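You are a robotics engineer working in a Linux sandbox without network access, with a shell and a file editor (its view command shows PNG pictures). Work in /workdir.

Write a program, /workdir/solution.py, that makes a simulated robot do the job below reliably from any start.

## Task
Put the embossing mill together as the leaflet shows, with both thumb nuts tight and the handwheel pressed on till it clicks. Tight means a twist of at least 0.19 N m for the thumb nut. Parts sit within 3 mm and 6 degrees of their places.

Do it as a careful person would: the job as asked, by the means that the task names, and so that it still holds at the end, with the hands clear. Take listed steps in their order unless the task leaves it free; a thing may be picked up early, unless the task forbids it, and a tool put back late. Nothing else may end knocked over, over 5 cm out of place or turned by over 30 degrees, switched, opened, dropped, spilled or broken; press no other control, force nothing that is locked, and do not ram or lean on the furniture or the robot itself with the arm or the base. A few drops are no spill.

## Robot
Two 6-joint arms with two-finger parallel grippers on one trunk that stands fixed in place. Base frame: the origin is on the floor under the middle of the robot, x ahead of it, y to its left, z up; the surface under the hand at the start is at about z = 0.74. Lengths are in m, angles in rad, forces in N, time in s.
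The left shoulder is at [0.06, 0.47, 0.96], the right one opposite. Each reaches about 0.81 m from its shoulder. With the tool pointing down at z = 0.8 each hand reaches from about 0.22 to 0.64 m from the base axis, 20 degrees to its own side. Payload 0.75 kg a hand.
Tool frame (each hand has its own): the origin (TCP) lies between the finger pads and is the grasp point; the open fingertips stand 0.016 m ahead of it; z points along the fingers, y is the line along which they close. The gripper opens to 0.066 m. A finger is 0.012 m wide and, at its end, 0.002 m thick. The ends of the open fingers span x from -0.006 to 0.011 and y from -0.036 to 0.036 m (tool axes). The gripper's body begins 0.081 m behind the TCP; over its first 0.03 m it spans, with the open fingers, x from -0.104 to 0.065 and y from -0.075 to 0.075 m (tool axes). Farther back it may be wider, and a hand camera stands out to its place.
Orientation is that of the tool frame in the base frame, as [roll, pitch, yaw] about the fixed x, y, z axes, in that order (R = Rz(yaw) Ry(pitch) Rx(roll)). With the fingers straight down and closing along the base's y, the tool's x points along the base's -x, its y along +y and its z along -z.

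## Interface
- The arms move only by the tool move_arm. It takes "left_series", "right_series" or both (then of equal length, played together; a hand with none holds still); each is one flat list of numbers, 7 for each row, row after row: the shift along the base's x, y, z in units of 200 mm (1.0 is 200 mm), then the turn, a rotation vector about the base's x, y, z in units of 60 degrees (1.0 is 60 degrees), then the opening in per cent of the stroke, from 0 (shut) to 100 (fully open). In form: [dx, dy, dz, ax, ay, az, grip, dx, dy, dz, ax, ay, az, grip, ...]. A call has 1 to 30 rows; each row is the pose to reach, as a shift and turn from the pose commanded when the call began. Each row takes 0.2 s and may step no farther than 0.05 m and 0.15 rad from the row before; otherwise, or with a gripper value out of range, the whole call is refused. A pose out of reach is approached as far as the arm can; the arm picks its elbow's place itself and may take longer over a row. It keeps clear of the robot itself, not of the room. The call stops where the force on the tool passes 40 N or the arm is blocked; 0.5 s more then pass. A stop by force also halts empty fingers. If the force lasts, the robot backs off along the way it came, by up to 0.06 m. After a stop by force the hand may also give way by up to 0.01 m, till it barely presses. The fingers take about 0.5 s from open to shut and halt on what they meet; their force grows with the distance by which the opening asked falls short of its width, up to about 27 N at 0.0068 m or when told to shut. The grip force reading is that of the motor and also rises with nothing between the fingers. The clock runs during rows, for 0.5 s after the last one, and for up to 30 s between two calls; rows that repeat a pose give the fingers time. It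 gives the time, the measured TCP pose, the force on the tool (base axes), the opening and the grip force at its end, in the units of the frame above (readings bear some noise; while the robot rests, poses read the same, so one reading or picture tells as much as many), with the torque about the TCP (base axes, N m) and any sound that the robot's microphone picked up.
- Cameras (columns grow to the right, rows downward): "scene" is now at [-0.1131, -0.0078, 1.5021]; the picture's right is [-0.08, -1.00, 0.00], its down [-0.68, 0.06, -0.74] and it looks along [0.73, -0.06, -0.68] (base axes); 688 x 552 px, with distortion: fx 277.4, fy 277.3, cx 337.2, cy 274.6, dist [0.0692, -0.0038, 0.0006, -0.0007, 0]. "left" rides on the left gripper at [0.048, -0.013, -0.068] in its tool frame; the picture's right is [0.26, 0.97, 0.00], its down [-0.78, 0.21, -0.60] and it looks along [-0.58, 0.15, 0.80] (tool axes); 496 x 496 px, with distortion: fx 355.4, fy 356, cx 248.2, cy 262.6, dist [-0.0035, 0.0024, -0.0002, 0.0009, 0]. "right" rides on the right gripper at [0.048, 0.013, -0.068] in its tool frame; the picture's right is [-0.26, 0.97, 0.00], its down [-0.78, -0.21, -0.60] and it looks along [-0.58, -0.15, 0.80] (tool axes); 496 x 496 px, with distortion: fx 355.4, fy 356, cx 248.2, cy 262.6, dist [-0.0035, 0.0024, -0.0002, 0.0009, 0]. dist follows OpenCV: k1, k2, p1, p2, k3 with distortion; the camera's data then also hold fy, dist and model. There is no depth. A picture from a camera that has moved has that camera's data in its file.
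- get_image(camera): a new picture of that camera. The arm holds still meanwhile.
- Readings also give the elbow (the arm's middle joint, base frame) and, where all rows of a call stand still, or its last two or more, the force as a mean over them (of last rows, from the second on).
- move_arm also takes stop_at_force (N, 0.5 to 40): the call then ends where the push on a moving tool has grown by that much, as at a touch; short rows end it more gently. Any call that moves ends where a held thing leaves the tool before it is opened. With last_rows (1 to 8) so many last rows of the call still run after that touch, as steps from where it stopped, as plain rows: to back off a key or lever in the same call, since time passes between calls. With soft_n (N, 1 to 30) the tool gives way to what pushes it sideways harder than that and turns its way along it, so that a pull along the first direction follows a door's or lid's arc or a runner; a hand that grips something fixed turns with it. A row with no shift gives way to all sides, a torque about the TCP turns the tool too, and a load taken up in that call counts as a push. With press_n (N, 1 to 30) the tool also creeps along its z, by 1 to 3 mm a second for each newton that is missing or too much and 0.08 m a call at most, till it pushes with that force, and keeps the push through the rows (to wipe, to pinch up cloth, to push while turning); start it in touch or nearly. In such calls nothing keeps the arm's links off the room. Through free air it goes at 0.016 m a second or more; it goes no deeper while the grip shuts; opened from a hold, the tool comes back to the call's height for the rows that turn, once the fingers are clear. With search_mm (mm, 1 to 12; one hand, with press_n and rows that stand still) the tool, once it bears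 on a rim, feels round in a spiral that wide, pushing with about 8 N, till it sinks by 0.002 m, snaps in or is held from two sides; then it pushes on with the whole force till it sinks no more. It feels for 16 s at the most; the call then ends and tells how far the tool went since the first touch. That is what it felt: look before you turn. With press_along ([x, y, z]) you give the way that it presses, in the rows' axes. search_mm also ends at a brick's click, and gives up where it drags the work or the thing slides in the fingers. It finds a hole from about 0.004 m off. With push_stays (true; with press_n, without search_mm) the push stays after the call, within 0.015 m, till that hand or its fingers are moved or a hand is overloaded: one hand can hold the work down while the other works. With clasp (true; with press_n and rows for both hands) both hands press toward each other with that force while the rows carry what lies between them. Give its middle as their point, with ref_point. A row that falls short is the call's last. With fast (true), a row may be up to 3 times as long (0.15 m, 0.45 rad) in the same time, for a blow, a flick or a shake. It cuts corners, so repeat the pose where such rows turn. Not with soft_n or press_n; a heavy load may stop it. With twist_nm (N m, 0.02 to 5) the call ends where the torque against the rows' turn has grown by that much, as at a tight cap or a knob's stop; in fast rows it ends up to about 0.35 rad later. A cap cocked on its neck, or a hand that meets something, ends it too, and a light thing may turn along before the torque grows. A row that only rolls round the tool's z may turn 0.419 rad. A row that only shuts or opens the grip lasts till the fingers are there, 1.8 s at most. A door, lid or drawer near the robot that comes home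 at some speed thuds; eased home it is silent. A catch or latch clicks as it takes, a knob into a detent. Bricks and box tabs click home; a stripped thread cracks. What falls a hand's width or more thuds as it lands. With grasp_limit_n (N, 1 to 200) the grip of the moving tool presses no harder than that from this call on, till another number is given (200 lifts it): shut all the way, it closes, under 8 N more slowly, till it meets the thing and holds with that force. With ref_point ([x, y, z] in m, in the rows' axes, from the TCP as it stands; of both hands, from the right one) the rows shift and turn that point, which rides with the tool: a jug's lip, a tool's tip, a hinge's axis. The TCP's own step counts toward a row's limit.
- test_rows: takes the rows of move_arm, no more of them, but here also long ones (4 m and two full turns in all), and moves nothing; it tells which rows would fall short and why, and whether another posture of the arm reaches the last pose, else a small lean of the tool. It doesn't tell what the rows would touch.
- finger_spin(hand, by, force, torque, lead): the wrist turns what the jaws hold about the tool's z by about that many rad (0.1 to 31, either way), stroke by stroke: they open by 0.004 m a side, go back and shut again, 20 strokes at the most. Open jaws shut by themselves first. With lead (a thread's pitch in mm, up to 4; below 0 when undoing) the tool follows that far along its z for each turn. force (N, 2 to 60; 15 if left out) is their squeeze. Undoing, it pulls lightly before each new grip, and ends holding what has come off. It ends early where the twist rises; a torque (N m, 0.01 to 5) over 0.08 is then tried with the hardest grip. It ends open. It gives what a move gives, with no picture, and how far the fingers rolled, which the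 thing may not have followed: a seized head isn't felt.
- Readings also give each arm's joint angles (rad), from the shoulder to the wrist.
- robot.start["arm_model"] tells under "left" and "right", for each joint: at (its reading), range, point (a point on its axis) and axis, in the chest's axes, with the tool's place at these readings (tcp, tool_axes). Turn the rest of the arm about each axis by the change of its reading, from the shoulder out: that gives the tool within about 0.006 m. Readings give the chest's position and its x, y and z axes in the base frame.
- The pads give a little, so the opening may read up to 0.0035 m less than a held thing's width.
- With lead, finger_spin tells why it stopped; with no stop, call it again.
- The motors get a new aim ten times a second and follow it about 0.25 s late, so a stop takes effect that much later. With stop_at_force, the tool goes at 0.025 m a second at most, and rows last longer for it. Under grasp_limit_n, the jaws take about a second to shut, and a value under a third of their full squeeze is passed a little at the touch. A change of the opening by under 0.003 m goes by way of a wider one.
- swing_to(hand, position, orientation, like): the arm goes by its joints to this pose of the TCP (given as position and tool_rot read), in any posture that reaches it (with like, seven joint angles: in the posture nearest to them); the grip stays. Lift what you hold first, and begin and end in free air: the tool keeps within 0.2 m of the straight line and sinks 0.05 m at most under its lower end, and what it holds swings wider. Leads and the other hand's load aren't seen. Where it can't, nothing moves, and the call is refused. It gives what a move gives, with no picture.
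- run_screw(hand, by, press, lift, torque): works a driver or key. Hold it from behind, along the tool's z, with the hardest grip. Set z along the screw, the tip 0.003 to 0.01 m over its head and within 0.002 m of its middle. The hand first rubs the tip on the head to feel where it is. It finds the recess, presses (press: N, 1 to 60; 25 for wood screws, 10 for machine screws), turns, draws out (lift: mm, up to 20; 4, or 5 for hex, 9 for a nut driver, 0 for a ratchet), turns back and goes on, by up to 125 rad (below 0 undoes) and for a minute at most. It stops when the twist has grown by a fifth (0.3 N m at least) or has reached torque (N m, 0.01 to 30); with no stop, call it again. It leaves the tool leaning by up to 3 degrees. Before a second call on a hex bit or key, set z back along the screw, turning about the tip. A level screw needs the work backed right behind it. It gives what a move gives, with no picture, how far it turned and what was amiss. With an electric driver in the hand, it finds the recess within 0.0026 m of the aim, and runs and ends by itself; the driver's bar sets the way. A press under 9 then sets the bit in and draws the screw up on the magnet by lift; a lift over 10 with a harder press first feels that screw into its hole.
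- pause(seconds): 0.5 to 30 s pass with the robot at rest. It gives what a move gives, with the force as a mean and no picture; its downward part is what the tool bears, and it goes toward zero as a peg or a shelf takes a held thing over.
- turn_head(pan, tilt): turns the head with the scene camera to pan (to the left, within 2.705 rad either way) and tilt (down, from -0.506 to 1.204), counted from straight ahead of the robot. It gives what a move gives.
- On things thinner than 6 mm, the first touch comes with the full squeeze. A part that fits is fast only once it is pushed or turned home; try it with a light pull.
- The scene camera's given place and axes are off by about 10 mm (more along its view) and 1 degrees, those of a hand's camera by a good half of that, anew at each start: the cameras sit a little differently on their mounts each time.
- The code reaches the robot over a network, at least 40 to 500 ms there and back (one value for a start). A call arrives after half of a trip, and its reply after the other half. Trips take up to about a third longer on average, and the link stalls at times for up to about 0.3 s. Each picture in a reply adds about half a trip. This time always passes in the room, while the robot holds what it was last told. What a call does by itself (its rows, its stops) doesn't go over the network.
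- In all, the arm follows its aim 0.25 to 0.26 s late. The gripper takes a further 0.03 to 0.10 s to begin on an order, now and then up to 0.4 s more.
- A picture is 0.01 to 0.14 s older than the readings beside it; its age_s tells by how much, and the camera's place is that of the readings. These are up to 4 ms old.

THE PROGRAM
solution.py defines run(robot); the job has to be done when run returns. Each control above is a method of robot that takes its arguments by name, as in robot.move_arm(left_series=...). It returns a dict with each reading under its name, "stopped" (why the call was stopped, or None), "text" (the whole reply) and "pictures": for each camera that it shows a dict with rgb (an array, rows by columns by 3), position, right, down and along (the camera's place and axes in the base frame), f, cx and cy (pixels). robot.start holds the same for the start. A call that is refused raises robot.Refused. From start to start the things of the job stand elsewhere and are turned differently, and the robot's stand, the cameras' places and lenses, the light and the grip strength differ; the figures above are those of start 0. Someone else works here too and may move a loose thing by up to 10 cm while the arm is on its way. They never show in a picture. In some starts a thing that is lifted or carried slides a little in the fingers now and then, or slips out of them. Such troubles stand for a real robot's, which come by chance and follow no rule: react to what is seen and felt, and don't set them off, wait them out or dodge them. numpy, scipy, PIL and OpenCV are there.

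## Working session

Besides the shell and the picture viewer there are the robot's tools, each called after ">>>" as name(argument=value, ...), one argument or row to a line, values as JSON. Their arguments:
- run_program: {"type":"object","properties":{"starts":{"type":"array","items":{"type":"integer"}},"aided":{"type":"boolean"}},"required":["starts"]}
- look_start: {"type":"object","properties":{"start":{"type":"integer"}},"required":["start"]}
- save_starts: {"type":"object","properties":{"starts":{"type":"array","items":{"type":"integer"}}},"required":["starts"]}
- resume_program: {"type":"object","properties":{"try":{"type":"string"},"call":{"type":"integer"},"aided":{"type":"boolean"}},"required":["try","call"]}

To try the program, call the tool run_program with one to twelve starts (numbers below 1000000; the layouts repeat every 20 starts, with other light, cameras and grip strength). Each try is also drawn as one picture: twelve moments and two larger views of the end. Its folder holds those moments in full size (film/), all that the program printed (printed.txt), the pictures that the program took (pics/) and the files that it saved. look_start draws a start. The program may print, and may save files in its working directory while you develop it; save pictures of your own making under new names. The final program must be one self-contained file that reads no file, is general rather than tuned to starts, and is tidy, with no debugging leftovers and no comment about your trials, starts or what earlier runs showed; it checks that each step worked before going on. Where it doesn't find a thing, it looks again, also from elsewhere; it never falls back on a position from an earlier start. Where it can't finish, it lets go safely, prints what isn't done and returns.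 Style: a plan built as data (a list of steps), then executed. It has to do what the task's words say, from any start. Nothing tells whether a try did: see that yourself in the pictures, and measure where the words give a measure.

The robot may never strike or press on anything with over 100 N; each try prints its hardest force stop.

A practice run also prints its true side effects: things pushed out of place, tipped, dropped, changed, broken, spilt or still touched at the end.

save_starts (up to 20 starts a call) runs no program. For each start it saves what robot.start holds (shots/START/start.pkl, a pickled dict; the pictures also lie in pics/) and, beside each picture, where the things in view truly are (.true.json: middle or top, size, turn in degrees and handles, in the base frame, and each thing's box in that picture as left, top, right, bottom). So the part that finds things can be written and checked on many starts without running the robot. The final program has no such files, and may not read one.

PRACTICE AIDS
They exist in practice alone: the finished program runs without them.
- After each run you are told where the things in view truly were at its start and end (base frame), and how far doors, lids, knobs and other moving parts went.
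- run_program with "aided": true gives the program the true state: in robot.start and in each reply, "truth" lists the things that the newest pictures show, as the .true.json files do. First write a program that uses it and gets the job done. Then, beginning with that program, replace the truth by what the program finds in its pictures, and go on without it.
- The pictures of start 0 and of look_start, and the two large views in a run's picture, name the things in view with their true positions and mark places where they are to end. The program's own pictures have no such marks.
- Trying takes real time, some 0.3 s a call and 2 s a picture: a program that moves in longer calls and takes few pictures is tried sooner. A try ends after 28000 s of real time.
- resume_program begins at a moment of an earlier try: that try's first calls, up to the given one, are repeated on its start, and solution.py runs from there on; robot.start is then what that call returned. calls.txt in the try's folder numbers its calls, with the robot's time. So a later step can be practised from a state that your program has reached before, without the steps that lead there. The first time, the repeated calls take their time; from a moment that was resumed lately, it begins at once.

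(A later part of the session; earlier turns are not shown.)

```bash
cd /workdir; wc -l src/*.py; cat src/a_geometry.py src/b_solids.py src/c_models.py
```

```text
   92 src/a_geometry.py
  134 src/b_solids.py
  204 src/c_models.py
  217 src/d_fitting.py
  119 src/e_finding.py
  249 src/f_arm.py
  111 src/g_planning.py
  236 src/h_job.py
  489 src/i_skills.py
   88 src/j_plan.py
 1939 total
"""Puts the embossing mill together with two arms and their hand cameras.

All lengths are in mm, poses are 4x4 matrices.  Parts are found by fitting small
solid models to the edges in the pictures; every move near a part is steered by
such a fit.
"""
from collections import Counter
from dataclasses import dataclass, field, replace
from functools import cache
from itertools import combinations

import cv2
import numpy as np
from scipy.optimize import least_squares
from scipy.spatial.transform import Rotation

# ---------------------------------------------------------------- geometry

EX, EY, EZ = np.eye(3)


def unit(v):
    v = np.asarray(v, float)
    return v / (np.linalg.norm(v, axis=-1, keepdims=True) + 1e-12)


def rotation(vector):
    return Rotation.from_rotvec(vector).as_matrix()


def rotvec(matrix):
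    return Rotation.from_matrix(matrix[:3, :3]).as_rotvec()


def pose(position=(0, 0, 0), axes=np.eye(3)):
    T = np.eye(4)
    T[:3, :3], T[:3, 3] = axes, position
    return T


def shift(x=0.0, y=0.0, z=0.0):
    return pose((x, y, z))


def turn(axis, degrees):
    return pose(axes=rotation(np.radians(degrees) * np.asarray(axis, float)))


def inv(T):
    return pose(-T[:3, :3].T @ T[:3, 3], T[:3, :3].T)


def apply(T, points):
    return np.asarray(points, float) @ T[:3, :3].T + T[:3, 3]


def nudged(T, twist):
    """T shifted by twist[:3] and turned about its own origin by twist[3:]."""
    return pose(T[:3, 3] + twist[:3], rotation(twist[3:]) @ T[:3, :3])


def difference(A, B):
    """The twist that takes B to A."""
    return np.r_[A[:3, 3] - B[:3, 3], rotvec(A[:3, :3] @ B[:3, :3].T)]


def angle(a, b):
    return float(np.degrees(np.arccos(np.clip(unit(a) @ unit(b), -1, 1))))


def heading(T):
    return float(np.degrees(np.arctan2(T[1, 0], T[0, 0])))


def wrapped(degrees, period=360.0):
    return (degrees + period / 2) % period - period / 2


def spread(mm, degrees, axes=np.eye(3)):
    """Covariance of a twist, from standard deviations along and about the given axes."""
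    sd = np.r_[np.broadcast_to(mm, 3), np.radians(np.broadcast_to(degrees, 3))]
    B = np.kron(np.eye(2), axes[:3, :3]) * sd
    return B @ B.T


def carried(cov, origin, point):
    """Covariance of a twist about origin, as a twist about another point."""
    A = np.eye(6)
    A[:3, 3:] = np.cross(np.eye(3), np.asarray(point) - origin).T
    return A @ cov @ A.T


# ---------------------------------------------------------------- solid models

class Shape:
    """A union of convex solids, with points along its edges."""

    SIDES = 18

    def __init__(self, spacing=1.5):
        self.spacing = spacing
        self.solids, self.stuff, self.corners = [], [], []
        self.edges, self.cones = [], []

    def _solid(self, low, high, stuff):
        low, high = np.array(low, float), np.array(high, float)
        points = np.r_[low, high]
        faces = [low, high] + [np.array([low[i - 1], low[i], high[i], high[i - 1]]) for i in range(len(low))]
        planes = []
        for face in faces:
            middle = face.mean(0)
            normal = unit(np.cross(face - middle, np.roll(face, -1, 0) - middle).sum(0))
            normal *= np.sign(normal @ (middle - points.mean(0)))
            planes.append(np.r_[normal, (points @ normal).max()])
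        self.solids.append(np.array(planes + [planes[0]] * (self.SIDES + 2 - len(planes))))
        self.stuff.append(stuff)
        self.corners.append(points)

    def line(self, a, b):
        a, b = np.array(a, float), np.array(b, float)
        count = max(1, round(np.linalg.norm(b - a) / self.spacing - 0.3))
        along = (np.arange(count)[:, None] + 0.8) / (count + 0.6)
        self.edges.append(np.c_[a + along * (b - a), np.tile(unit(b - a), (count, 1)), np.zeros(count)])

    def circle(self, centre, axis, radius, mark=False):
        """A round edge; a mark is one that needs no crease in the solids, like the rim of a hole."""
        count = max(10, round(2 * np.pi * radius / self.spacing))
        out = self._ring(axis, count)
        self.edges.append(np.c_[np.array(centre) + radius * out, np.cross(axis, out), np.full(count, mark)])

    @staticmethod
    def _ring(axis, count):
        u = np.roll(axis, 1)
        phase = np.arange(count)[:, None] * 2 * np.pi / count
        return np.cos(phase) * u + np.sin(phase) * np.cross(axis, u)

    def loft(self, low, high, stuff, edges=True):
        self._solid(low, high, stuff)
        for i in range(len(low) if edges else 0):
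            self.line(low[i - 1], low[i])
            self.line(high[i - 1], high[i])
            self.line(low[i], high[i])

    def box(self, x, y, z, stuff, top=None, edges=True):
        """A box over the given spans; top gives other x and y spans for its upper face."""
        def face(x, y, z):
            return [(x[0], y[0], z), (x[1], y[0], z), (x[1], y[1], z), (x[0], y[1], z)]
        self.loft(face(x, y, z[0]), face(*(top or (x, y)), z[1]), stuff, edges)

    def lathe(self, origin, axis, profile, stuff):
        """A turned body; the profile lists (place along the axis, radius)."""
        ring = self._ring(axis, self.SIDES)
        for (s0, r0), (s1, r1) in zip(profile, profile[1:]):
            if s0 != s1:
                a, b = origin + s0 * axis, origin + s1 * axis
                self._solid(a + r0 * ring, b + r1 * ring, stuff)
                self.cones.append((a, b, r0, r1))
        for s, r in profile:
            self.circle(origin + s * axis, axis, r)

    def done(self):
        self.planes = np.array(self.solids, np.float32)
        self.stuff = np.array(self.stuff)
        self.middles = np.array([(c.min(0) + c.max(0)) / 2 for c in self.corners])
        self.radii = np.array([np.linalg.norm(c - m, axis=1).max() for c, m in zip(self.corners, self.middles)])
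        self.edges = np.concatenate(self.edges or [np.zeros((0, 7))])
        return self

    def carrying(self, bodies):
        """This shape with other (shape, pose) pairs on it, which hide its edges and add none."""
        s = Shape()
        s.edges, s.cones = [self.edges], self.cones
        for shape, T in [(self, np.eye(4))] + bodies:
            for corners, stuff in zip(shape.corners, shape.stuff):
                s._solid(*np.split(apply(T, corners), 2), stuff)
        return s.done()

    def outline(self, eye):
        """Edge points, their tangents and marks, with the outlines of round solids seen from eye."""
        found = [self.edges]
        for a, b, r0, r1 in self.cones:
            length, axis = np.linalg.norm(b - a), unit(b - a)
            height = (eye - a) @ axis
            across = eye - a - height * axis
            cos = np.clip((r0 + (r1 - r0) * height / length) / (np.linalg.norm(across) + 1e-9), -1, 1)
            count = max(1, round(length / self.spacing - 0.3))
            along = (np.arange(count)[:, None] + 0.8) / (count + 0.6)
            for side in (-1, 1):
                out = cos * unit(across) + side * np.sqrt(1 - cos * cos) * np.cross(axis, unit(across))
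                start, end = a + r0 * out, b + r1 * out
                found.append(np.c_[start + along * (end - start), np.tile(unit(end - start), (count, 1)),
                                   np.zeros(count)])
        found = np.concatenate(found)
        return found[:, :3], found[:, 3:6], found[:, 6] > 0

    def cast(self, eye, rays):
        """For unit rays from eye: distance, stuff and surface normal of the first hit."""
        distance, stuff, normal = np.full(len(rays), np.inf), np.zeros(len(rays), int), np.zeros((len(rays), 3))
        to = self.middles - eye
        ray, solid = np.nonzero((to * to).sum(1) - (rays @ to.T) ** 2 < self.radii ** 2)
        planes = self.planes[solid]
        rate = np.einsum('npk,nk->np', planes[..., :3], rays[ray].astype(np.float32)) + 1e-12
        t = (self.planes[..., 3] - self.planes[..., :3] @ eye.astype(np.float32))[solid] / rate
        entering = np.where(rate < 0, t, -np.inf)
        enter = entering.max(1, initial=-np.inf)
        hit = np.nonzero((enter > 0) & (enter < np.where(rate > 0, t, np.inf).min(1, initial=np.inf)))[0]
        hit = hit[np.argsort(-enter[hit])]
        distance[ray[hit]], stuff[ray[hit]] = enter[hit], self.stuff[solid[hit]]
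        normal[ray[hit]] = planes[hit, entering[hit].argmax(1), :3]
        return distance, stuff, normal

    def depth(self, points):
        """How far points lie inside the shape; outside it is negative."""
        return (self.planes[..., 3, None] - self.planes[..., :3] @ points.T.astype(np.float32)).min(1).max(0)


def cast(bodies, eye, rays):
    """The first hits among (shape, pose) pairs."""
    distance, stuff, normal = np.full(len(rays), np.inf), np.zeros(len(rays), int), np.zeros((len(rays), 3))
    for shape, T in bodies:
        d, s, n = shape.cast(apply(inv(T), eye), rays @ T[:3, :3])
        nearer = d < distance
        distance[nearer], stuff[nearer], normal[nearer] = d[nearer], s[nearer], n[nearer] @ T[:3, :3].T
    return distance, stuff, normal


# ---------------------------------------------------------------- the mill and the hand

GREEN, STEEL, BRONZE, BLACK, BRASS, WHITE, RED, FINGER, GUARD = range(1, 10)
SIGNS = (-1, 1)
TABLE = 740.0           # height of the work surface
HOUSING, POST, POST_TOP, STUD_TOP = 55.0, 22.0, 96.0, 116.0     # x of the housings, y of studs and dowels
PILLAR = (17.0, 50.0)


def frame_shape():
    """The frame: x runs along the rollers to the handwheel's side, the studs stand at +y."""
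    s = Shape(2.5)
    s.box((-74.3, 74.3), (-85.1, 85.1), (2.8, 13.9), GREEN)
    for sx in SIGNS:
        x = sx * HOUSING
        xs = (x - 6.95, x + 6.95)
        s.box(xs, (-32, 32), (13.9, 35), GREEN)
        for sy in SIGNS:
            s.box(xs, (sy * 5.4, sy * 32), (35, 45), GREEN)
            s.box(xs, (sy * 10.4, sy * 32), (45, 93), GREEN)
            s.box(xs, (sy * 10.4, sy * 32), (93, POST_TOP), GREEN, top=(xs, (sy * 12.3, sy * 32)))
            pillar = np.array([sx * PILLAR[0], sy * PILLAR[1], 0])
            s.lathe(pillar, EZ, [(13.9, 8.1), (48, 8.1)], GREEN)
            s.lathe(pillar, EZ, [(48, 2.9), (52, 2.9), (54, 1.6)], STEEL)
        s.lathe(np.array([x, -POST, 0]), EZ, [(POST_TOP, 2.9), (102.5, 2.9), (105, 1.6)], STEEL)
        s.lathe(np.array([x, POST, 0]), EZ, [(POST_TOP, 2.9), (115, 2.9), (STUD_TOP, 2.2)], STEEL)
    return s.done()


def slider_shape(height, stuff):
    """The four flanges with which a bearing or a block rides on its housing."""
    s = Shape()
    for sx in SIGNS:
        for sy in SIGNS:
            xs, ys = (sx * 7.35, sx * 10.25), (sy * 7.6, sy * 14.95)
            s.box(xs, ys, (3, height), stuff)
            s.box((sx * 9, sx * 10.25), ys, (0, 3), stuff, top=(xs, ys))
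    return s


def bearing_shape():
    s, xs = slider_shape(27, BRONZE), (-7.35, 7.35)
    s.box(xs, (-9.95, 9.95), (0, 22), BRONZE)
    for sy in SIGNS:
        s.box(xs, (sy * 5.3, sy * 9.95), (22, 25), BRONZE)
        s.box(xs, (sy * 5.3, sy * 9.95), (25, 27), BRONZE, top=(xs, (sy * 7, sy * 9.95)))
    return s.done()


def block_shape():
    s, xs = slider_shape(23.2, BLACK), (-7.35, 7.35)
    s.box(xs, (-9.95, 9.95), (5.3, 23.2), BLACK)
    for sy in SIGNS:
        s.box(xs, (sy * 5.3, sy * 9.95), (1, 5.3), BLACK)
    return s.done()


def plate_shape(x, y, corner, holes, radius, stuff):
    s = Shape()
    rim = [(x, y - corner), (x - corner, y), (corner - x, y), (-x, y - corner)]
    rim += [(-a, -b) for a, b in rim]
    s.loft([(a, b, 0) for a, b in rim], [(a, b, 8) for a, b in rim], stuff)
    for a, b in holes:
        for z in (0, 8):
            s.circle((a, b, z), EZ, radius, mark=True)
    return s.done()


def nut_shape():
    s = Shape(1.2)
    s.lathe(np.zeros(3), EZ, [(0, 7), (4, 7), (4, 12.1), (15, 12.1)], BRASS)
    for z in (0, 15):
        s.circle((0, 0, z), EZ, 3.2, mark=True)
    return s.done()


def roller_shape(stuff, long_end):
    s = Shape(1.5)
    s.lathe(np.zeros(3), EX, [(-42.5, 15.93), (42.5, 15.93)], stuff)
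    collar, short = [(42.5, 7), (46, 7), (47, 6), (47, 5)], [(63.4, 5), (64, 4.4)]
    s.lathe(np.zeros(3), -EX, collar + short, STEEL)
    s.lathe(np.zeros(3), EX, collar + ([(68, 5), (68, 4), (81.2, 4), (84, 2.5)] if long_end else short), STEEL)
    return s.done()


def wheel_shape():
    """The handwheel: its hub's face is at x = 0."""
    s = Shape()
    s.lathe(np.zeros(3), EX, [(0, 9.55), (5.2, 9.55), (5.2, 25.85), (21.4, 25.85)], RED)
    s.circle((0, 0, 0), EX, 4.1, mark=True)
    return s.done()


@cache
def finger_shape(width, margin=0.0):
    """Both fingers at an opening, in the tool frame; with a margin they only serve to mask the view."""
    s = Shape(1.5)
    for side in SIGNS:
        def section(z, x0, x1, y0, y1):
            ys = side * (width / 2 + y0 - margin), side * (width / 2 + y1 + margin)
            return np.array([(x0 - margin, ys[0], z), (x1 + margin, ys[0], z),
                             (x1 + margin, ys[1], z), (x0 - margin, ys[1], z)])
        tip, waist = section(16 + margin, -1.6, 8.4, 0.15, 1.85), section(-35, -19.5, 18.7, 4.95, 23.75)
        knuckle, root = section(-45, -23, 26, 5.5, 26), section(-81, -23, 20, 8, 27)
        s.loft(tip, waist, GUARD if margin else FINGER, edges=False)
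        s.loft(waist, knuckle, GUARD, edges=False)
        s.loft(knuckle, root, GUARD, edges=False)
        for i in range(4):
            s.line(tip[i - 1], tip[i])
            s.line(tip[i], tip[i] + 0.85 * (waist[i] - tip[i]))
    return s.done()


@cache
def hand_shape(width):
    """The whole hand, for keeping it clear of things."""
    s, fingers = Shape(4.0), finger_shape(width)
    for corners in fingers.corners:
        s.loft(corners[:4], corners[4:], GUARD)
    s.box((-26, 26), (-75, 75), (-112, -81), GUARD)
    s.box((-60, 30), (-40, 40), (-200, -108), GUARD)
    s.box((-104, -56), (-23, 23), (-140, -86), GUARD)
    s.box((26, 65), (-25, 25), (-90, -65), GUARD)
    return s.done()


@dataclass(eq=False)
class Kind:
    """A kind of part.  Its origin is at the middle of its foot, or on its axis."""
    name: str
    shape: Shape
    stuff: int
    twins: list                 # turns that leave the part looking and working the same
    rests: list                 # the ways in which it can lie on a level surface
    grips: list = ()            # (tool pose in the part's frame, opening when shut on it, cost)
    axis: np.ndarray = None     # the axis of a round part
    holes: np.ndarray = None    # the line from one hole of a plate to the other
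    flip: np.ndarray = None     # a turn that leaves the part looking much the same, though it is not

    def __post_init__(self):
        self.corners = np.concatenate(self.shape.corners)
        self.body = [c for c, stuff in zip(self.shape.corners, self.shape.stuff) if stuff == self.stuff]
        body = np.concatenate(self.body)
        self.middle = (body.min(0) + body.max(0)) / 2

    def foot(self, T):
        return apply(T, self.corners)[:, 2].min()

    def nearest(self, T, wanted):
        """Of the poses that mean the same as T, the one that is turned most like wanted."""
        best = max((T @ twin for twin in self.twins), key=lambda U: np.trace(U[:3, :3].T @ wanted[:3, :3]))
        if self.axis is not None:
            best = best @ turn(self.axis, np.degrees(rotvec(inv(best) @ wanted) @ self.axis))
        return best


def grip(point, closing, lean=0.0, depth=0.0):
    """The tool coming from above, with a point of the part between the fingertips, depth behind their ends."""
    down = pose(axes=np.array([np.cross(closing, -EZ), closing, -EZ]).T)
    return shift(*point) @ down @ turn(EY, lean) @ shift(-3.4, 0, depth - 16)


def about(point, axis, degrees):
    return shift(*point) @ turn(axis, degrees) @ shift(*-np.array(point))


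SAME = np.eye(4)
HALF_TURN = [SAME, turn(EZ, 180)]
SPINS = range(0, 360, 10)
ON_ANY_FACE = [SAME, turn(EX, 90), turn(EY, 90), turn(EX, 180)]
LEANS = (0, -10, 10, -20, 20, -30, 30)


def slider_grips(z):
    return [(grip((0, y, z), EX, lean), 20.2, abs(lean) / 10 + (y > 0)) for y in (-11.3, 11.3) for lean in LEANS]


def roller_grips():
    return [(grip((x, 0, 0), side * EY, lean, 4), 30.8, abs(lean) / 15 + abs(x) / 3)
            for x in (0, -8, 8) for side in SIGNS for lean in (0, -10, 10, -15, 15, -30, 30)]


FRAME = Kind('mill frame', frame_shape(), GREEN, [SAME], [SAME])
RUBBER_ROLLER = Kind('rubber roller', roller_shape(BLACK, False), BLACK,
                     [turn(EX, a) @ half for a in SPINS for half in HALF_TURN], [SAME], roller_grips(), axis=EX)
BRASS_ROLLER = Kind('brass roller', roller_shape(BRASS, True), BRASS,
                    [turn(EX, a) for a in SPINS], [SAME], roller_grips(), axis=EX, flip=turn(EZ, 180))
BEARING = Kind('bronze bearing', bearing_shape(), BRONZE, HALF_TURN, ON_ANY_FACE, slider_grips(18),
               flip=about((0, 0, 13.5), EX, 180))
BLOCK = Kind('pressure block', block_shape(), BLACK, HALF_TURN, ON_ANY_FACE, slider_grips(16),
             flip=about((0, 0, 11.6), EX, 180))
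BAR = Kind('clamp bar', plate_shape(7.9, 32, 2, [(0, -POST), (0, POST)], 3.25, STEEL), STEEL, HALF_TURN, [SAME],
           [(grip((0, 0, 2.5), EX, lean), 15.5, abs(lean) / 10) for lean in LEANS], holes=2 * POST * EY)
NUT = Kind('thumb nut', nut_shape(), BRASS, [turn(EZ, a) for a in SPINS], [SAME],
           [(grip((0, 3.4, 5), EX, lean), 23.5, abs(lean) / 10) for lean in (0, -10, 10, -20, 20, -30, 30, -40, 40)],
           axis=EZ, flip=about((0, 0, 9.5), EX, 180))
FEED_TABLE = Kind('feed table', plate_shape(29, 28, 1.6, [(-PILLAR[0], 0), (PILLAR[0], 0)], 3.1, WHITE), WHITE,
                  HALF_TURN, [SAME], [(grip((0, y, 2.5), EX, lean), 57.7, abs(lean) / 10 + abs(y))
                                      for y in (0, -5, 5) for lean in range(-25, 26, 5)], holes=2 * PILLAR[0] * EX)
WHEEL = Kind('handwheel', wheel_shape(), RED, [turn(EX, a) for a in SPINS], [SAME, turn(EY, 90), turn(EY, -90)],
             [(grip((13.3, 0, 0), -EY, lean, 7), 50.3, abs(lean) / 15) for lean in LEANS],
             axis=EX, flip=about((13.3, 0, 0), EZ, 180))
```

```bash
cd /workdir; cat src/d_fitting.py src/e_finding.py
```

```text
# ---------------------------------------------------------------- fitting models to pictures

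@dataclass
class Fit:
    pose: np.ndarray
    cov: np.ndarray
    score: float        # share of the expected edges that the picture shows
    evidence: float     # edges shown, less those missed; it tells poses apart that show different edges


class Picture:
    """One picture, with its camera's pose and the solids that ride in front of the camera."""

    BINS = 8

    def __init__(self, data, camera=None, fingers=(), white=None):
        self.rgb = np.asarray(data['rgb'])
        self.size = np.array(self.rgb.shape[1::-1])
        self.focal = np.array([data['f'], data.get('fy', data['f'])])
        self.centre = np.array([data['cx'], data['cy']])
        self.dist = np.array(data.get('dist', np.zeros(5)), float)
        self.camera = self.reported(data) if camera is None else camera
        self.fingers, self.white = list(fingers), white
        self.smooth = cv2.GaussianBlur(self.rgb.astype(np.float32), (0, 0), 0.9)
        mixed = self.smooth @ np.array([[0.4, 1.5, 0], [0.4, -1.5, 1.2], [0.2, 0, -1.2]], np.float32)
        self.dx, self.dy = (cv2.Sobel(mixed, -1, a, 1 - a, scale=0.125) for a in (1, 0))
        self.level = 1.2 + 0.022 * cv2.GaussianBlur(mixed[..., 0], (0, 0), 3)
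        self._maps = {}

    @staticmethod
    def reported(data):
        axes = np.array([data['right'], data['down'], data['along']]).T
        return pose(np.array(data['position']) * 1000, Rotation.from_matrix(axes).as_matrix())

    @property
    def eye(self):
        return self.camera[:3, 3]

    def project(self, points):
        c = apply(inv(self.camera), points)
        x, y = np.moveaxis(np.clip(c[..., :2] / np.maximum(c[..., 2:], 1e-3), -3, 3), -1, 0)
        k1, k2, p1, p2, k3 = self.dist
        r = x * x + y * y
        radial = 1 + np.minimum(r, 4) * (k1 + np.minimum(r, 4) * (k2 + r * k3))
        return self.centre + self.focal * np.stack([x * radial + 2 * p1 * x * y + p2 * (r + 2 * x * x),
                                                    y * radial + 2 * p2 * x * y + p1 * (r + 2 * y * y)], -1)

    def rays(self, pixels):
        flat = ((np.array(pixels, float).reshape(-1, 1, 2) - self.centre) / self.focal)
        flat = cv2.undistortPoints(flat, np.eye(3), self.dist)[:, 0]
        return unit(np.c_[flat, np.ones(len(flat))] @ self.camera[:3, :3].T)

    def on_plane(self, pixels, z):
        rays = self.rays(pixels)
        return self.eye + rays * (z - self.eye[2]) / np.minimum(rays[:, 2:], -1e-3)

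    def inside(self, pixels, margin=3):
        return ((pixels > margin) & (pixels < self.size - 1 - margin)).all(-1)

    @staticmethod
    def sample(image, pixels):
        pixels = np.asarray(pixels, np.float32)
        return cv2.remap(image, pixels[..., 0], pixels[..., 1], cv2.INTER_LINEAR, borderMode=cv2.BORDER_REPLICATE)

    def edge_maps(self, blur):
        """For each edge direction, how near each pixel is to such an edge."""
        if blur not in self._maps:
            xx, xy, yy = ((a * b).sum(-1) for a, b in ((self.dx, self.dx), (self.dx, self.dy), (self.dy, self.dy)))
            disc = cv2.getStructuringElement(cv2.MORPH_ELLIPSE, (2 * (blur // 2) + 1,) * 2)
            maps = []
            for phase in np.arange(self.BINS) * np.pi / self.BINS:
                c, s = np.cos(phase), np.sin(phase)
                across = c * c * xx + 2 * c * s * xy + s * s * yy
                strength = np.maximum(across - 3 * (xx + yy - across), 0).astype(np.float32)
                near = cv2.GaussianBlur(cv2.dilate(strength / (strength + self.level ** 2), disc), (0, 0), blur / 2)
                near -= 0.5 * cv2.blur(near, (4 * blur + 5,) * 2)
                near[[0, -1], :] = near[:, [0, -1]] = 0.15
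                maps.append(near)
            self._maps[blur] = np.array(maps)
        return self._maps[blur]


class Edges:
    """The edge points of a shape that a picture should show."""

    def __init__(self, picture, shape, T, others=(), limit=700):
        self.picture = picture
        points, tangents, marks = shape.outline(apply(inv(T), picture.eye))
        world = apply(T, points)
        pixels = picture.project(world)
        along = picture.project(world + 0.1 * tangents @ T[:3, :3].T) - pixels
        distance = np.linalg.norm(world - picture.eye, axis=1)
        density = np.linalg.norm(along, axis=1) * 10 * distance / picture.focal[0]
        keep = np.nonzero(picture.inside(pixels) & (density > 0.25) & (distance > 20))[0]
        keep = keep[np.linspace(0, len(keep) - 1, min(len(keep), 3 * limit)).astype(int)]
        self.points, self.tangents, self.weight = points[:0], tangents[:0], np.zeros(0)
        if len(keep) == 0:
            return
        bodies = [(shape, T)] + list(others) + picture.fingers
        keep = keep[cast(bodies, picture.eye, picture.rays(pixels[keep]))[0] > distance[keep] - 1.0]
        if len(keep) == 0:
            return
        normals = unit(along[keep] @ [[0, 1], [-1, 0]])
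        (d0, s0, n0), (d1, s1, n1) = (cast(bodies, picture.eye, picture.rays(pixels[keep] + k * normals))
                                      for k in (-1.6, 1.6))
        step = np.abs(np.minimum(d0, 1e4) - np.minimum(d1, 1e4))
        weight = np.select([marks[keep] | (s0 != s1), (n0 * n1).sum(1) < 0.8, step > 6], [1.0, 0.6, 0.3], 0.0)
        weight *= (np.minimum(d0, d1) > distance[keep] - 15) & (s0 != GUARD) & (s1 != GUARD)
        self.index = keep[weight > 0]
        self.points, self.tangents = points[self.index], tangents[self.index]
        self.weight = (weight * np.minimum(density[keep], 1))[weight > 0]
        self.sides = np.c_[s0, s1][weight > 0]

    def linearise(self, T):
        """Pixels, normals in the picture, and how the pixels move with a twist of T."""
        project, arm = self.picture.project, self.points @ T[:3, :3].T
        world = arm + T[:3, 3]
        pixels = project(world)
        rate = np.stack([project(world + 0.05 * e) - pixels for e in np.eye(3)], -1) * 20
        normals = unit(np.einsum('nij,nj->ni', rate, self.tangents @ T[:3, :3].T) @ [[0, 1], [-1, 0]])
        return pixels, normals, np.concatenate([rate, np.cross(arm[:, None], rate)], -1)

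    def match(self, pixels, normals, reach):
        """The offset of the likeliest edge along each normal, and how clear that edge is."""
        picture = self.picture
        offsets = np.arange(-np.ceil(2 * reach + 1), np.ceil(2 * reach + 1) + 0.1, 0.5)
        line = pixels[:, None] + offsets[:, None] * normals[:, None]
        tangents = (normals @ [[0, -1], [1, 0]])[:, None]
        dx, dy = (sum(picture.sample(d, line + k * tangents) for k in (-1.5, 0, 1.5)) / 3
                  for d in (picture.dx, picture.dy))
        nx, ny = normals[:, 0, None, None], normals[:, 1, None, None]
        across, along = ((dx * nx + dy * ny) ** 2).sum(-1), ((dy * nx - dx * ny) ** 2).sum(-1)
        strength = np.maximum(across - 2 * along, 0)
        clear = strength / (strength + picture.sample(picture.level, pixels[:, None]) ** 2)
        peak = np.zeros_like(clear)
        peak[:, 1:-1] = (across[:, 1:-1] >= across[:, :-2]) & (across[:, 1:-1] > across[:, 2:])
        best = (peak * clear * strength ** 0.15 * np.exp(-0.5 * (offsets / reach) ** 2)).argmax(1)
        best, rows = np.clip(best, 1, len(offsets) - 2), np.arange(len(best))
        a, b, c = (np.sqrt(across[rows, best + k]) for k in (-1, 0, 1))
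        between = np.clip(0.5 * (a - c) / np.minimum(a - 2 * b + c, -1e-6), -1, 1)
        return offsets[best] + 0.5 * between, (clear * peak)[rows, best]

    def refine(self, T, prior, information, reaches):
        """Robust least squares of the pose against the picture's edges and the prior."""
        for reach in reaches:
            pixels, normals, rate = self.linearise(T)
            offset, clear = self.match(pixels, normals, reach)
            J = np.einsum('ni,nik->nk', normals, rate)
            step = np.zeros(6)
            for _ in range(3):
                agree = 1 / (1 + ((offset - J @ step) / (0.6 * reach)) ** 2) ** 2
                w = self.weight * clear * agree * 0.35
                H = information + J.T @ (J * w[:, None])
                step = np.linalg.solve(H, J.T @ (w * offset) + information @ difference(prior, T))
            T = nudged(T, step)
        shown = clear * np.exp(-0.5 * ((offset - J @ step) / 0.9) ** 2)
        return Fit(T, np.linalg.inv(H), float(shown @ self.weight / (self.weight.sum() + 8)),
                   float((shown - 0.3) @ self.weight))

    def search(self, T, cov, keep=5):
        """Likely poses within the prior's spread, by a random search over blurred edge maps."""
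        rng = np.random.default_rng(0)
        pixels, normals, rate = self.linearise(T)
        root = np.linalg.cholesky(cov)
        some = rng.choice(len(pixels), min(len(pixels), 220), replace=False, p=self.weight / self.weight.sum())
        pixels, normals, weight = pixels[some], normals[some], self.weight[some] / self.weight[some].sum()
        rate = (rate[some] @ root).reshape(-1, 6)
        bins = np.round(np.arctan2(normals[:, 1], normals[:, 0]) * Picture.BINS / np.pi).astype(int) % Picture.BINS
        metric = rate.T @ rate / len(some)

        def rate_all(guesses, blur):
            at = (guesses @ rate.T).astype(np.float32).reshape(len(guesses), -1, 2) + (pixels + 0.5).astype(np.float32)
            at = np.clip(at.astype(np.int32), 0, self.picture.size - 1)
            return self.picture.edge_maps(blur)[bins, at[..., 1], at[..., 0]] @ weight - 0.004 * (guesses ** 2).sum(1)

        def best_apart(guesses, scores, count, gap):
            chosen = []
            while len(chosen) < count and np.isfinite(scores.max()):
                chosen.append(guesses[scores.argmax()])
                away = guesses - chosen[-1]
                scores = np.where(((away @ metric) * away).sum(1) < gap ** 2, -np.inf, scores)
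            return np.array(chosen)

        guesses = rng.normal(size=(int(np.clip(12 * np.trace(metric), 300, 6000)), 6)) * 1.2
        guesses = best_apart(guesses, rate_all(guesses, 8), 4 * keep, 7)
        for blur, stride, count in ((8, 4.0, 3 * keep), (4, 2.5, 3 * keep), (4, 1.6, 2 * keep), (2, 1.2, keep)):
            steps = rng.normal(size=(len(guesses), 90, 6)) @ np.linalg.cholesky(
                np.linalg.inv(metric / stride ** 2 + 2 * np.eye(6))).T
            guesses = np.r_[guesses, (guesses[:, None] + steps).reshape(-1, 6)]
            guesses = best_apart(guesses, rate_all(guesses, blur), count, blur + 1)
        return [nudged(T, root @ g) for g in guesses]


def fit(picture, shape, prior, cov, others=(), keep=5):
    """The pose of a shape in a picture, given a prior pose and its covariance."""
    edges = Edges(picture, shape, prior, others)
    if len(edges.points) < 15:
        return Fit(prior, cov, 0.0, -np.inf)
    information = np.linalg.inv(cov)

    def merit(found):
        off = difference(found.pose, prior)
        return found.score - 0.003 * off @ information @ off

    fits = []
    for start in [prior] + edges.search(prior, cov, keep):
        fits.append(edges.refine(start, prior, information, (3, 2, 1.5, 1.2)))
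    results = []
    for found in sorted(fits, key=merit)[-2:]:
        for reaches in ((2.5, 1.8, 1.3), (1.3, 1.0, 1.0)):
            edges = Edges(picture, shape, found.pose, others)
            found = (edges.refine(found.pose, prior, information, reaches) if len(edges.points) >= 15
                     else Fit(prior, cov, 0.0, -np.inf))
        results.append(found)
    return max(results, key=merit)


# ---------------------------------------------------------------- finding things by colour

def silhouette(picture, solids, T):
    mask = np.zeros(picture.size[::-1], np.uint8)
    for corners in solids:
        pixels = picture.project(apply(T, corners))
        cv2.fillConvexPoly(mask, cv2.convexHull(np.round(pixels).astype(np.int32)), 1)
    return mask


def materials(picture):
    """The likely stuff at each pixel, and its brightness against the table's."""
    level = np.log((picture.smooth + 6) / (picture.white + 6))
    warm, yellow, light = level[..., 0] - level[..., 1], level[..., 1] - level[..., 2], level[..., 1]
    around = cv2.morphologyEx(light.astype(np.float32), cv2.MORPH_CLOSE, np.ones((61, 61)))
    dark = (light < -0.8) | (light < np.minimum(around - 0.4, -0.4))
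    stuff = np.select([(warm < -0.09) & (np.abs(yellow) < 0.15) & (light < -0.2),
                       (warm > 0.42) & (yellow < 0.55 * warm),
                       (warm > 0.29) & (yellow > 0.38) & (warm > 0.48 * yellow),
                       (yellow > 0.44) & (warm > 0.1),
                       (np.abs(warm) < 0.15) & (np.abs(yellow) < 0.2) & dark,
                       (np.abs(warm) < 0.1) & (np.abs(yellow) < 0.14)],
                      [GREEN, RED, BRONZE, BRASS, BLACK, WHITE], 0)
    for shape, T in picture.fingers:
        stuff[cv2.dilate(silhouette(picture, shape.corners, T), np.ones((5, 5))) > 0] = GUARD
    return stuff, light


def on_bench(point):
    return 190 < point[0] < 790 and abs(point[1]) < 560


def blob_guesses(picture, kind, stuff):
    """For each patch of the kind's colour, the lying poses whose outlines cover it best."""
    mask = np.isin(stuff, (BRONZE, BRASS) if kind.stuff in (BRONZE, BRASS) else kind.stuff)
    mask = cv2.morphologyEx(mask.astype(np.uint8), cv2.MORPH_CLOSE, np.ones((3, 3)))
    mask = cv2.morphologyEx(mask, cv2.MORPH_OPEN, np.ones((3, 3)))
    count, labels, stats, centres = cv2.connectedComponentsWithStats(mask)
    free = (stuff != GUARD).astype(np.uint8)

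    def laid(axes, pixel):
        T = pose(axes=axes)
        height = apply(T, kind.middle)[2] - kind.foot(T)
        rise = -0.25 * height if kind.stuff == GREEN else 7
        return pose(picture.on_plane(pixel, TABLE + height + rise)[0] - axes @ kind.middle, axes)

    for label in range(1, count):
        blob, centre, area = (labels == label).astype(np.uint8), centres[label], stats[label, cv2.CC_STAT_AREA]
        T = laid(np.eye(3), centre)
        if (area < 40 or not on_bench(T[:3, 3]) or (stuff[blob > 0] == kind.stuff).mean() < 0.3
                or not 0.3 < area / (silhouette(picture, kind.body, T).sum() + 1) < 2.2):
            continue
        rated = []
        for rest in kind.rests:
            tried = []
            for yaw in range(0, 360, 12):
                axes = (turn(EZ, yaw) @ rest)[:3, :3]
                if any(np.trace(kind.nearest(pose(axes=axes), U)[:3, :3].T @ U[:3, :3]) > 2.999 for U in tried):
                    continue
                tried.append(pose(axes=axes))
                drawn = cv2.moments(silhouette(picture, kind.body, laid(axes, centre)) & free, True)
                if drawn['m00']:
                    T = laid(axes, 2 * centre - np.array([drawn['m10'], drawn['m01']]) / drawn['m00'])
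                    drawn = silhouette(picture, kind.body, T) & free
                    overlap = cv2.countNonZero(drawn & blob) / cv2.countNonZero(drawn | blob)
                    rated.append((overlap + 0.03 * (rest is SAME), T))
        guesses = []
        for overlap, T in sorted(rated, key=lambda r: -r[0]):
            apart = [np.linalg.norm(rotvec(inv(kind.nearest(T, U)) @ U)) for U in guesses]
            if overlap > 0.45 and min(apart, default=1) > 0.35 and len(guesses) < 1 + len(kind.rests):
                guesses.append(T)
        yield guesses


def hole_guesses(picture, kind, stuff, light):
    """Poses of a plate, from pairs of dark spots in a grey surface that lie as far apart as its holes."""
    size = 2 * int(5.5 * picture.focal[0] / (picture.eye[2] - TABLE)) + 1
    spots = cv2.morphologyEx(light.astype(np.float32), cv2.MORPH_BLACKHAT,
                             cv2.getStructuringElement(cv2.MORPH_ELLIPSE, (size, size)))
    _, _, stats, centres = cv2.connectedComponentsWithStats((spots > 0.33).astype(np.uint8))
    grey = cv2.blur((stuff == WHITE).astype(np.float32), (size, size))
    holes = [picture.on_plane(c, TABLE + 18)[0] for c, (_, _, w, h, area) in zip(centres, stats)
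             if max(w, h) < 1.3 * size and area > 0.03 * size ** 2 and grey[int(c[1]), int(c[0])] > 0.4]
    for a, b in combinations([hole for hole in holes if on_bench(hole)], 2):
        between = picture.project(a + np.linspace(0.25, 0.75, 7)[:, None] * (b - a)).astype(int)
        if (abs(np.linalg.norm(b - a) / np.linalg.norm(kind.holes) - 1) < 0.12
                and (stuff[between[:, 1], between[:, 0]] == WHITE).mean() > 0.6):
            yaw = np.degrees(np.arctan2(*(b - a)[1::-1]) - np.arctan2(*kind.holes[1::-1]))
            yield [shift(*(a + b) / 2 - 8 * EZ) @ turn(EZ, yaw)]


def right_way_round(picture, kind, found, others):
    """The fit, or that of the flipped part if the picture speaks for it."""
    if kind.flip is None:
        return found
    rival = fit(picture, kind.shape, found.pose @ kind.flip, spread(1, 1), others, keep=2)
    overturning = 0.015 * (found.pose[2, 2] - rival.pose[2, 2])
    return rival if rival.evidence > 1.08 * found.evidence + 1 and rival.score > found.score + overturning else found


def find(picture, kind, tilt=0.8, others=()):
    """All things of a kind that lie in view; tilt is how well the camera's own tilt is known."""
    stuff, light = materials(picture)
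    groups = blob_guesses(picture, kind, stuff) if kind.holes is None else hole_guesses(picture, kind, stuff, light)
    found = []
    for guesses in groups:
        fits = []
        for T in guesses:
            middle = apply(T, kind.middle)
            slide = np.r_[(middle - picture.eye) / (middle[2] - picture.eye[2]), 0, 0, 0]
            mm, degrees = (10, 9) if kind.stuff == GREEN else (3, 6)
            cov = spread((mm + tilt, mm + tilt, 3), (tilt, tilt, degrees)) + np.outer(slide, slide) * (6 + 2 * tilt) ** 2
            fits.append(fit(picture, kind.shape, T, carried(cov, middle, T[:3, 3]), others))
        best = max(fits, key=lambda f: f.evidence * (1.15 if f.pose[2, 2] > 0.9 else 1), default=None)
        if best and best.score > 0.4 and abs(kind.foot(best.pose) - TABLE - 7) < 22 + 5 * tilt:
            found.append(right_way_round(picture, kind, best, others))
    return sorted(found, key=lambda f: -f.score)
```

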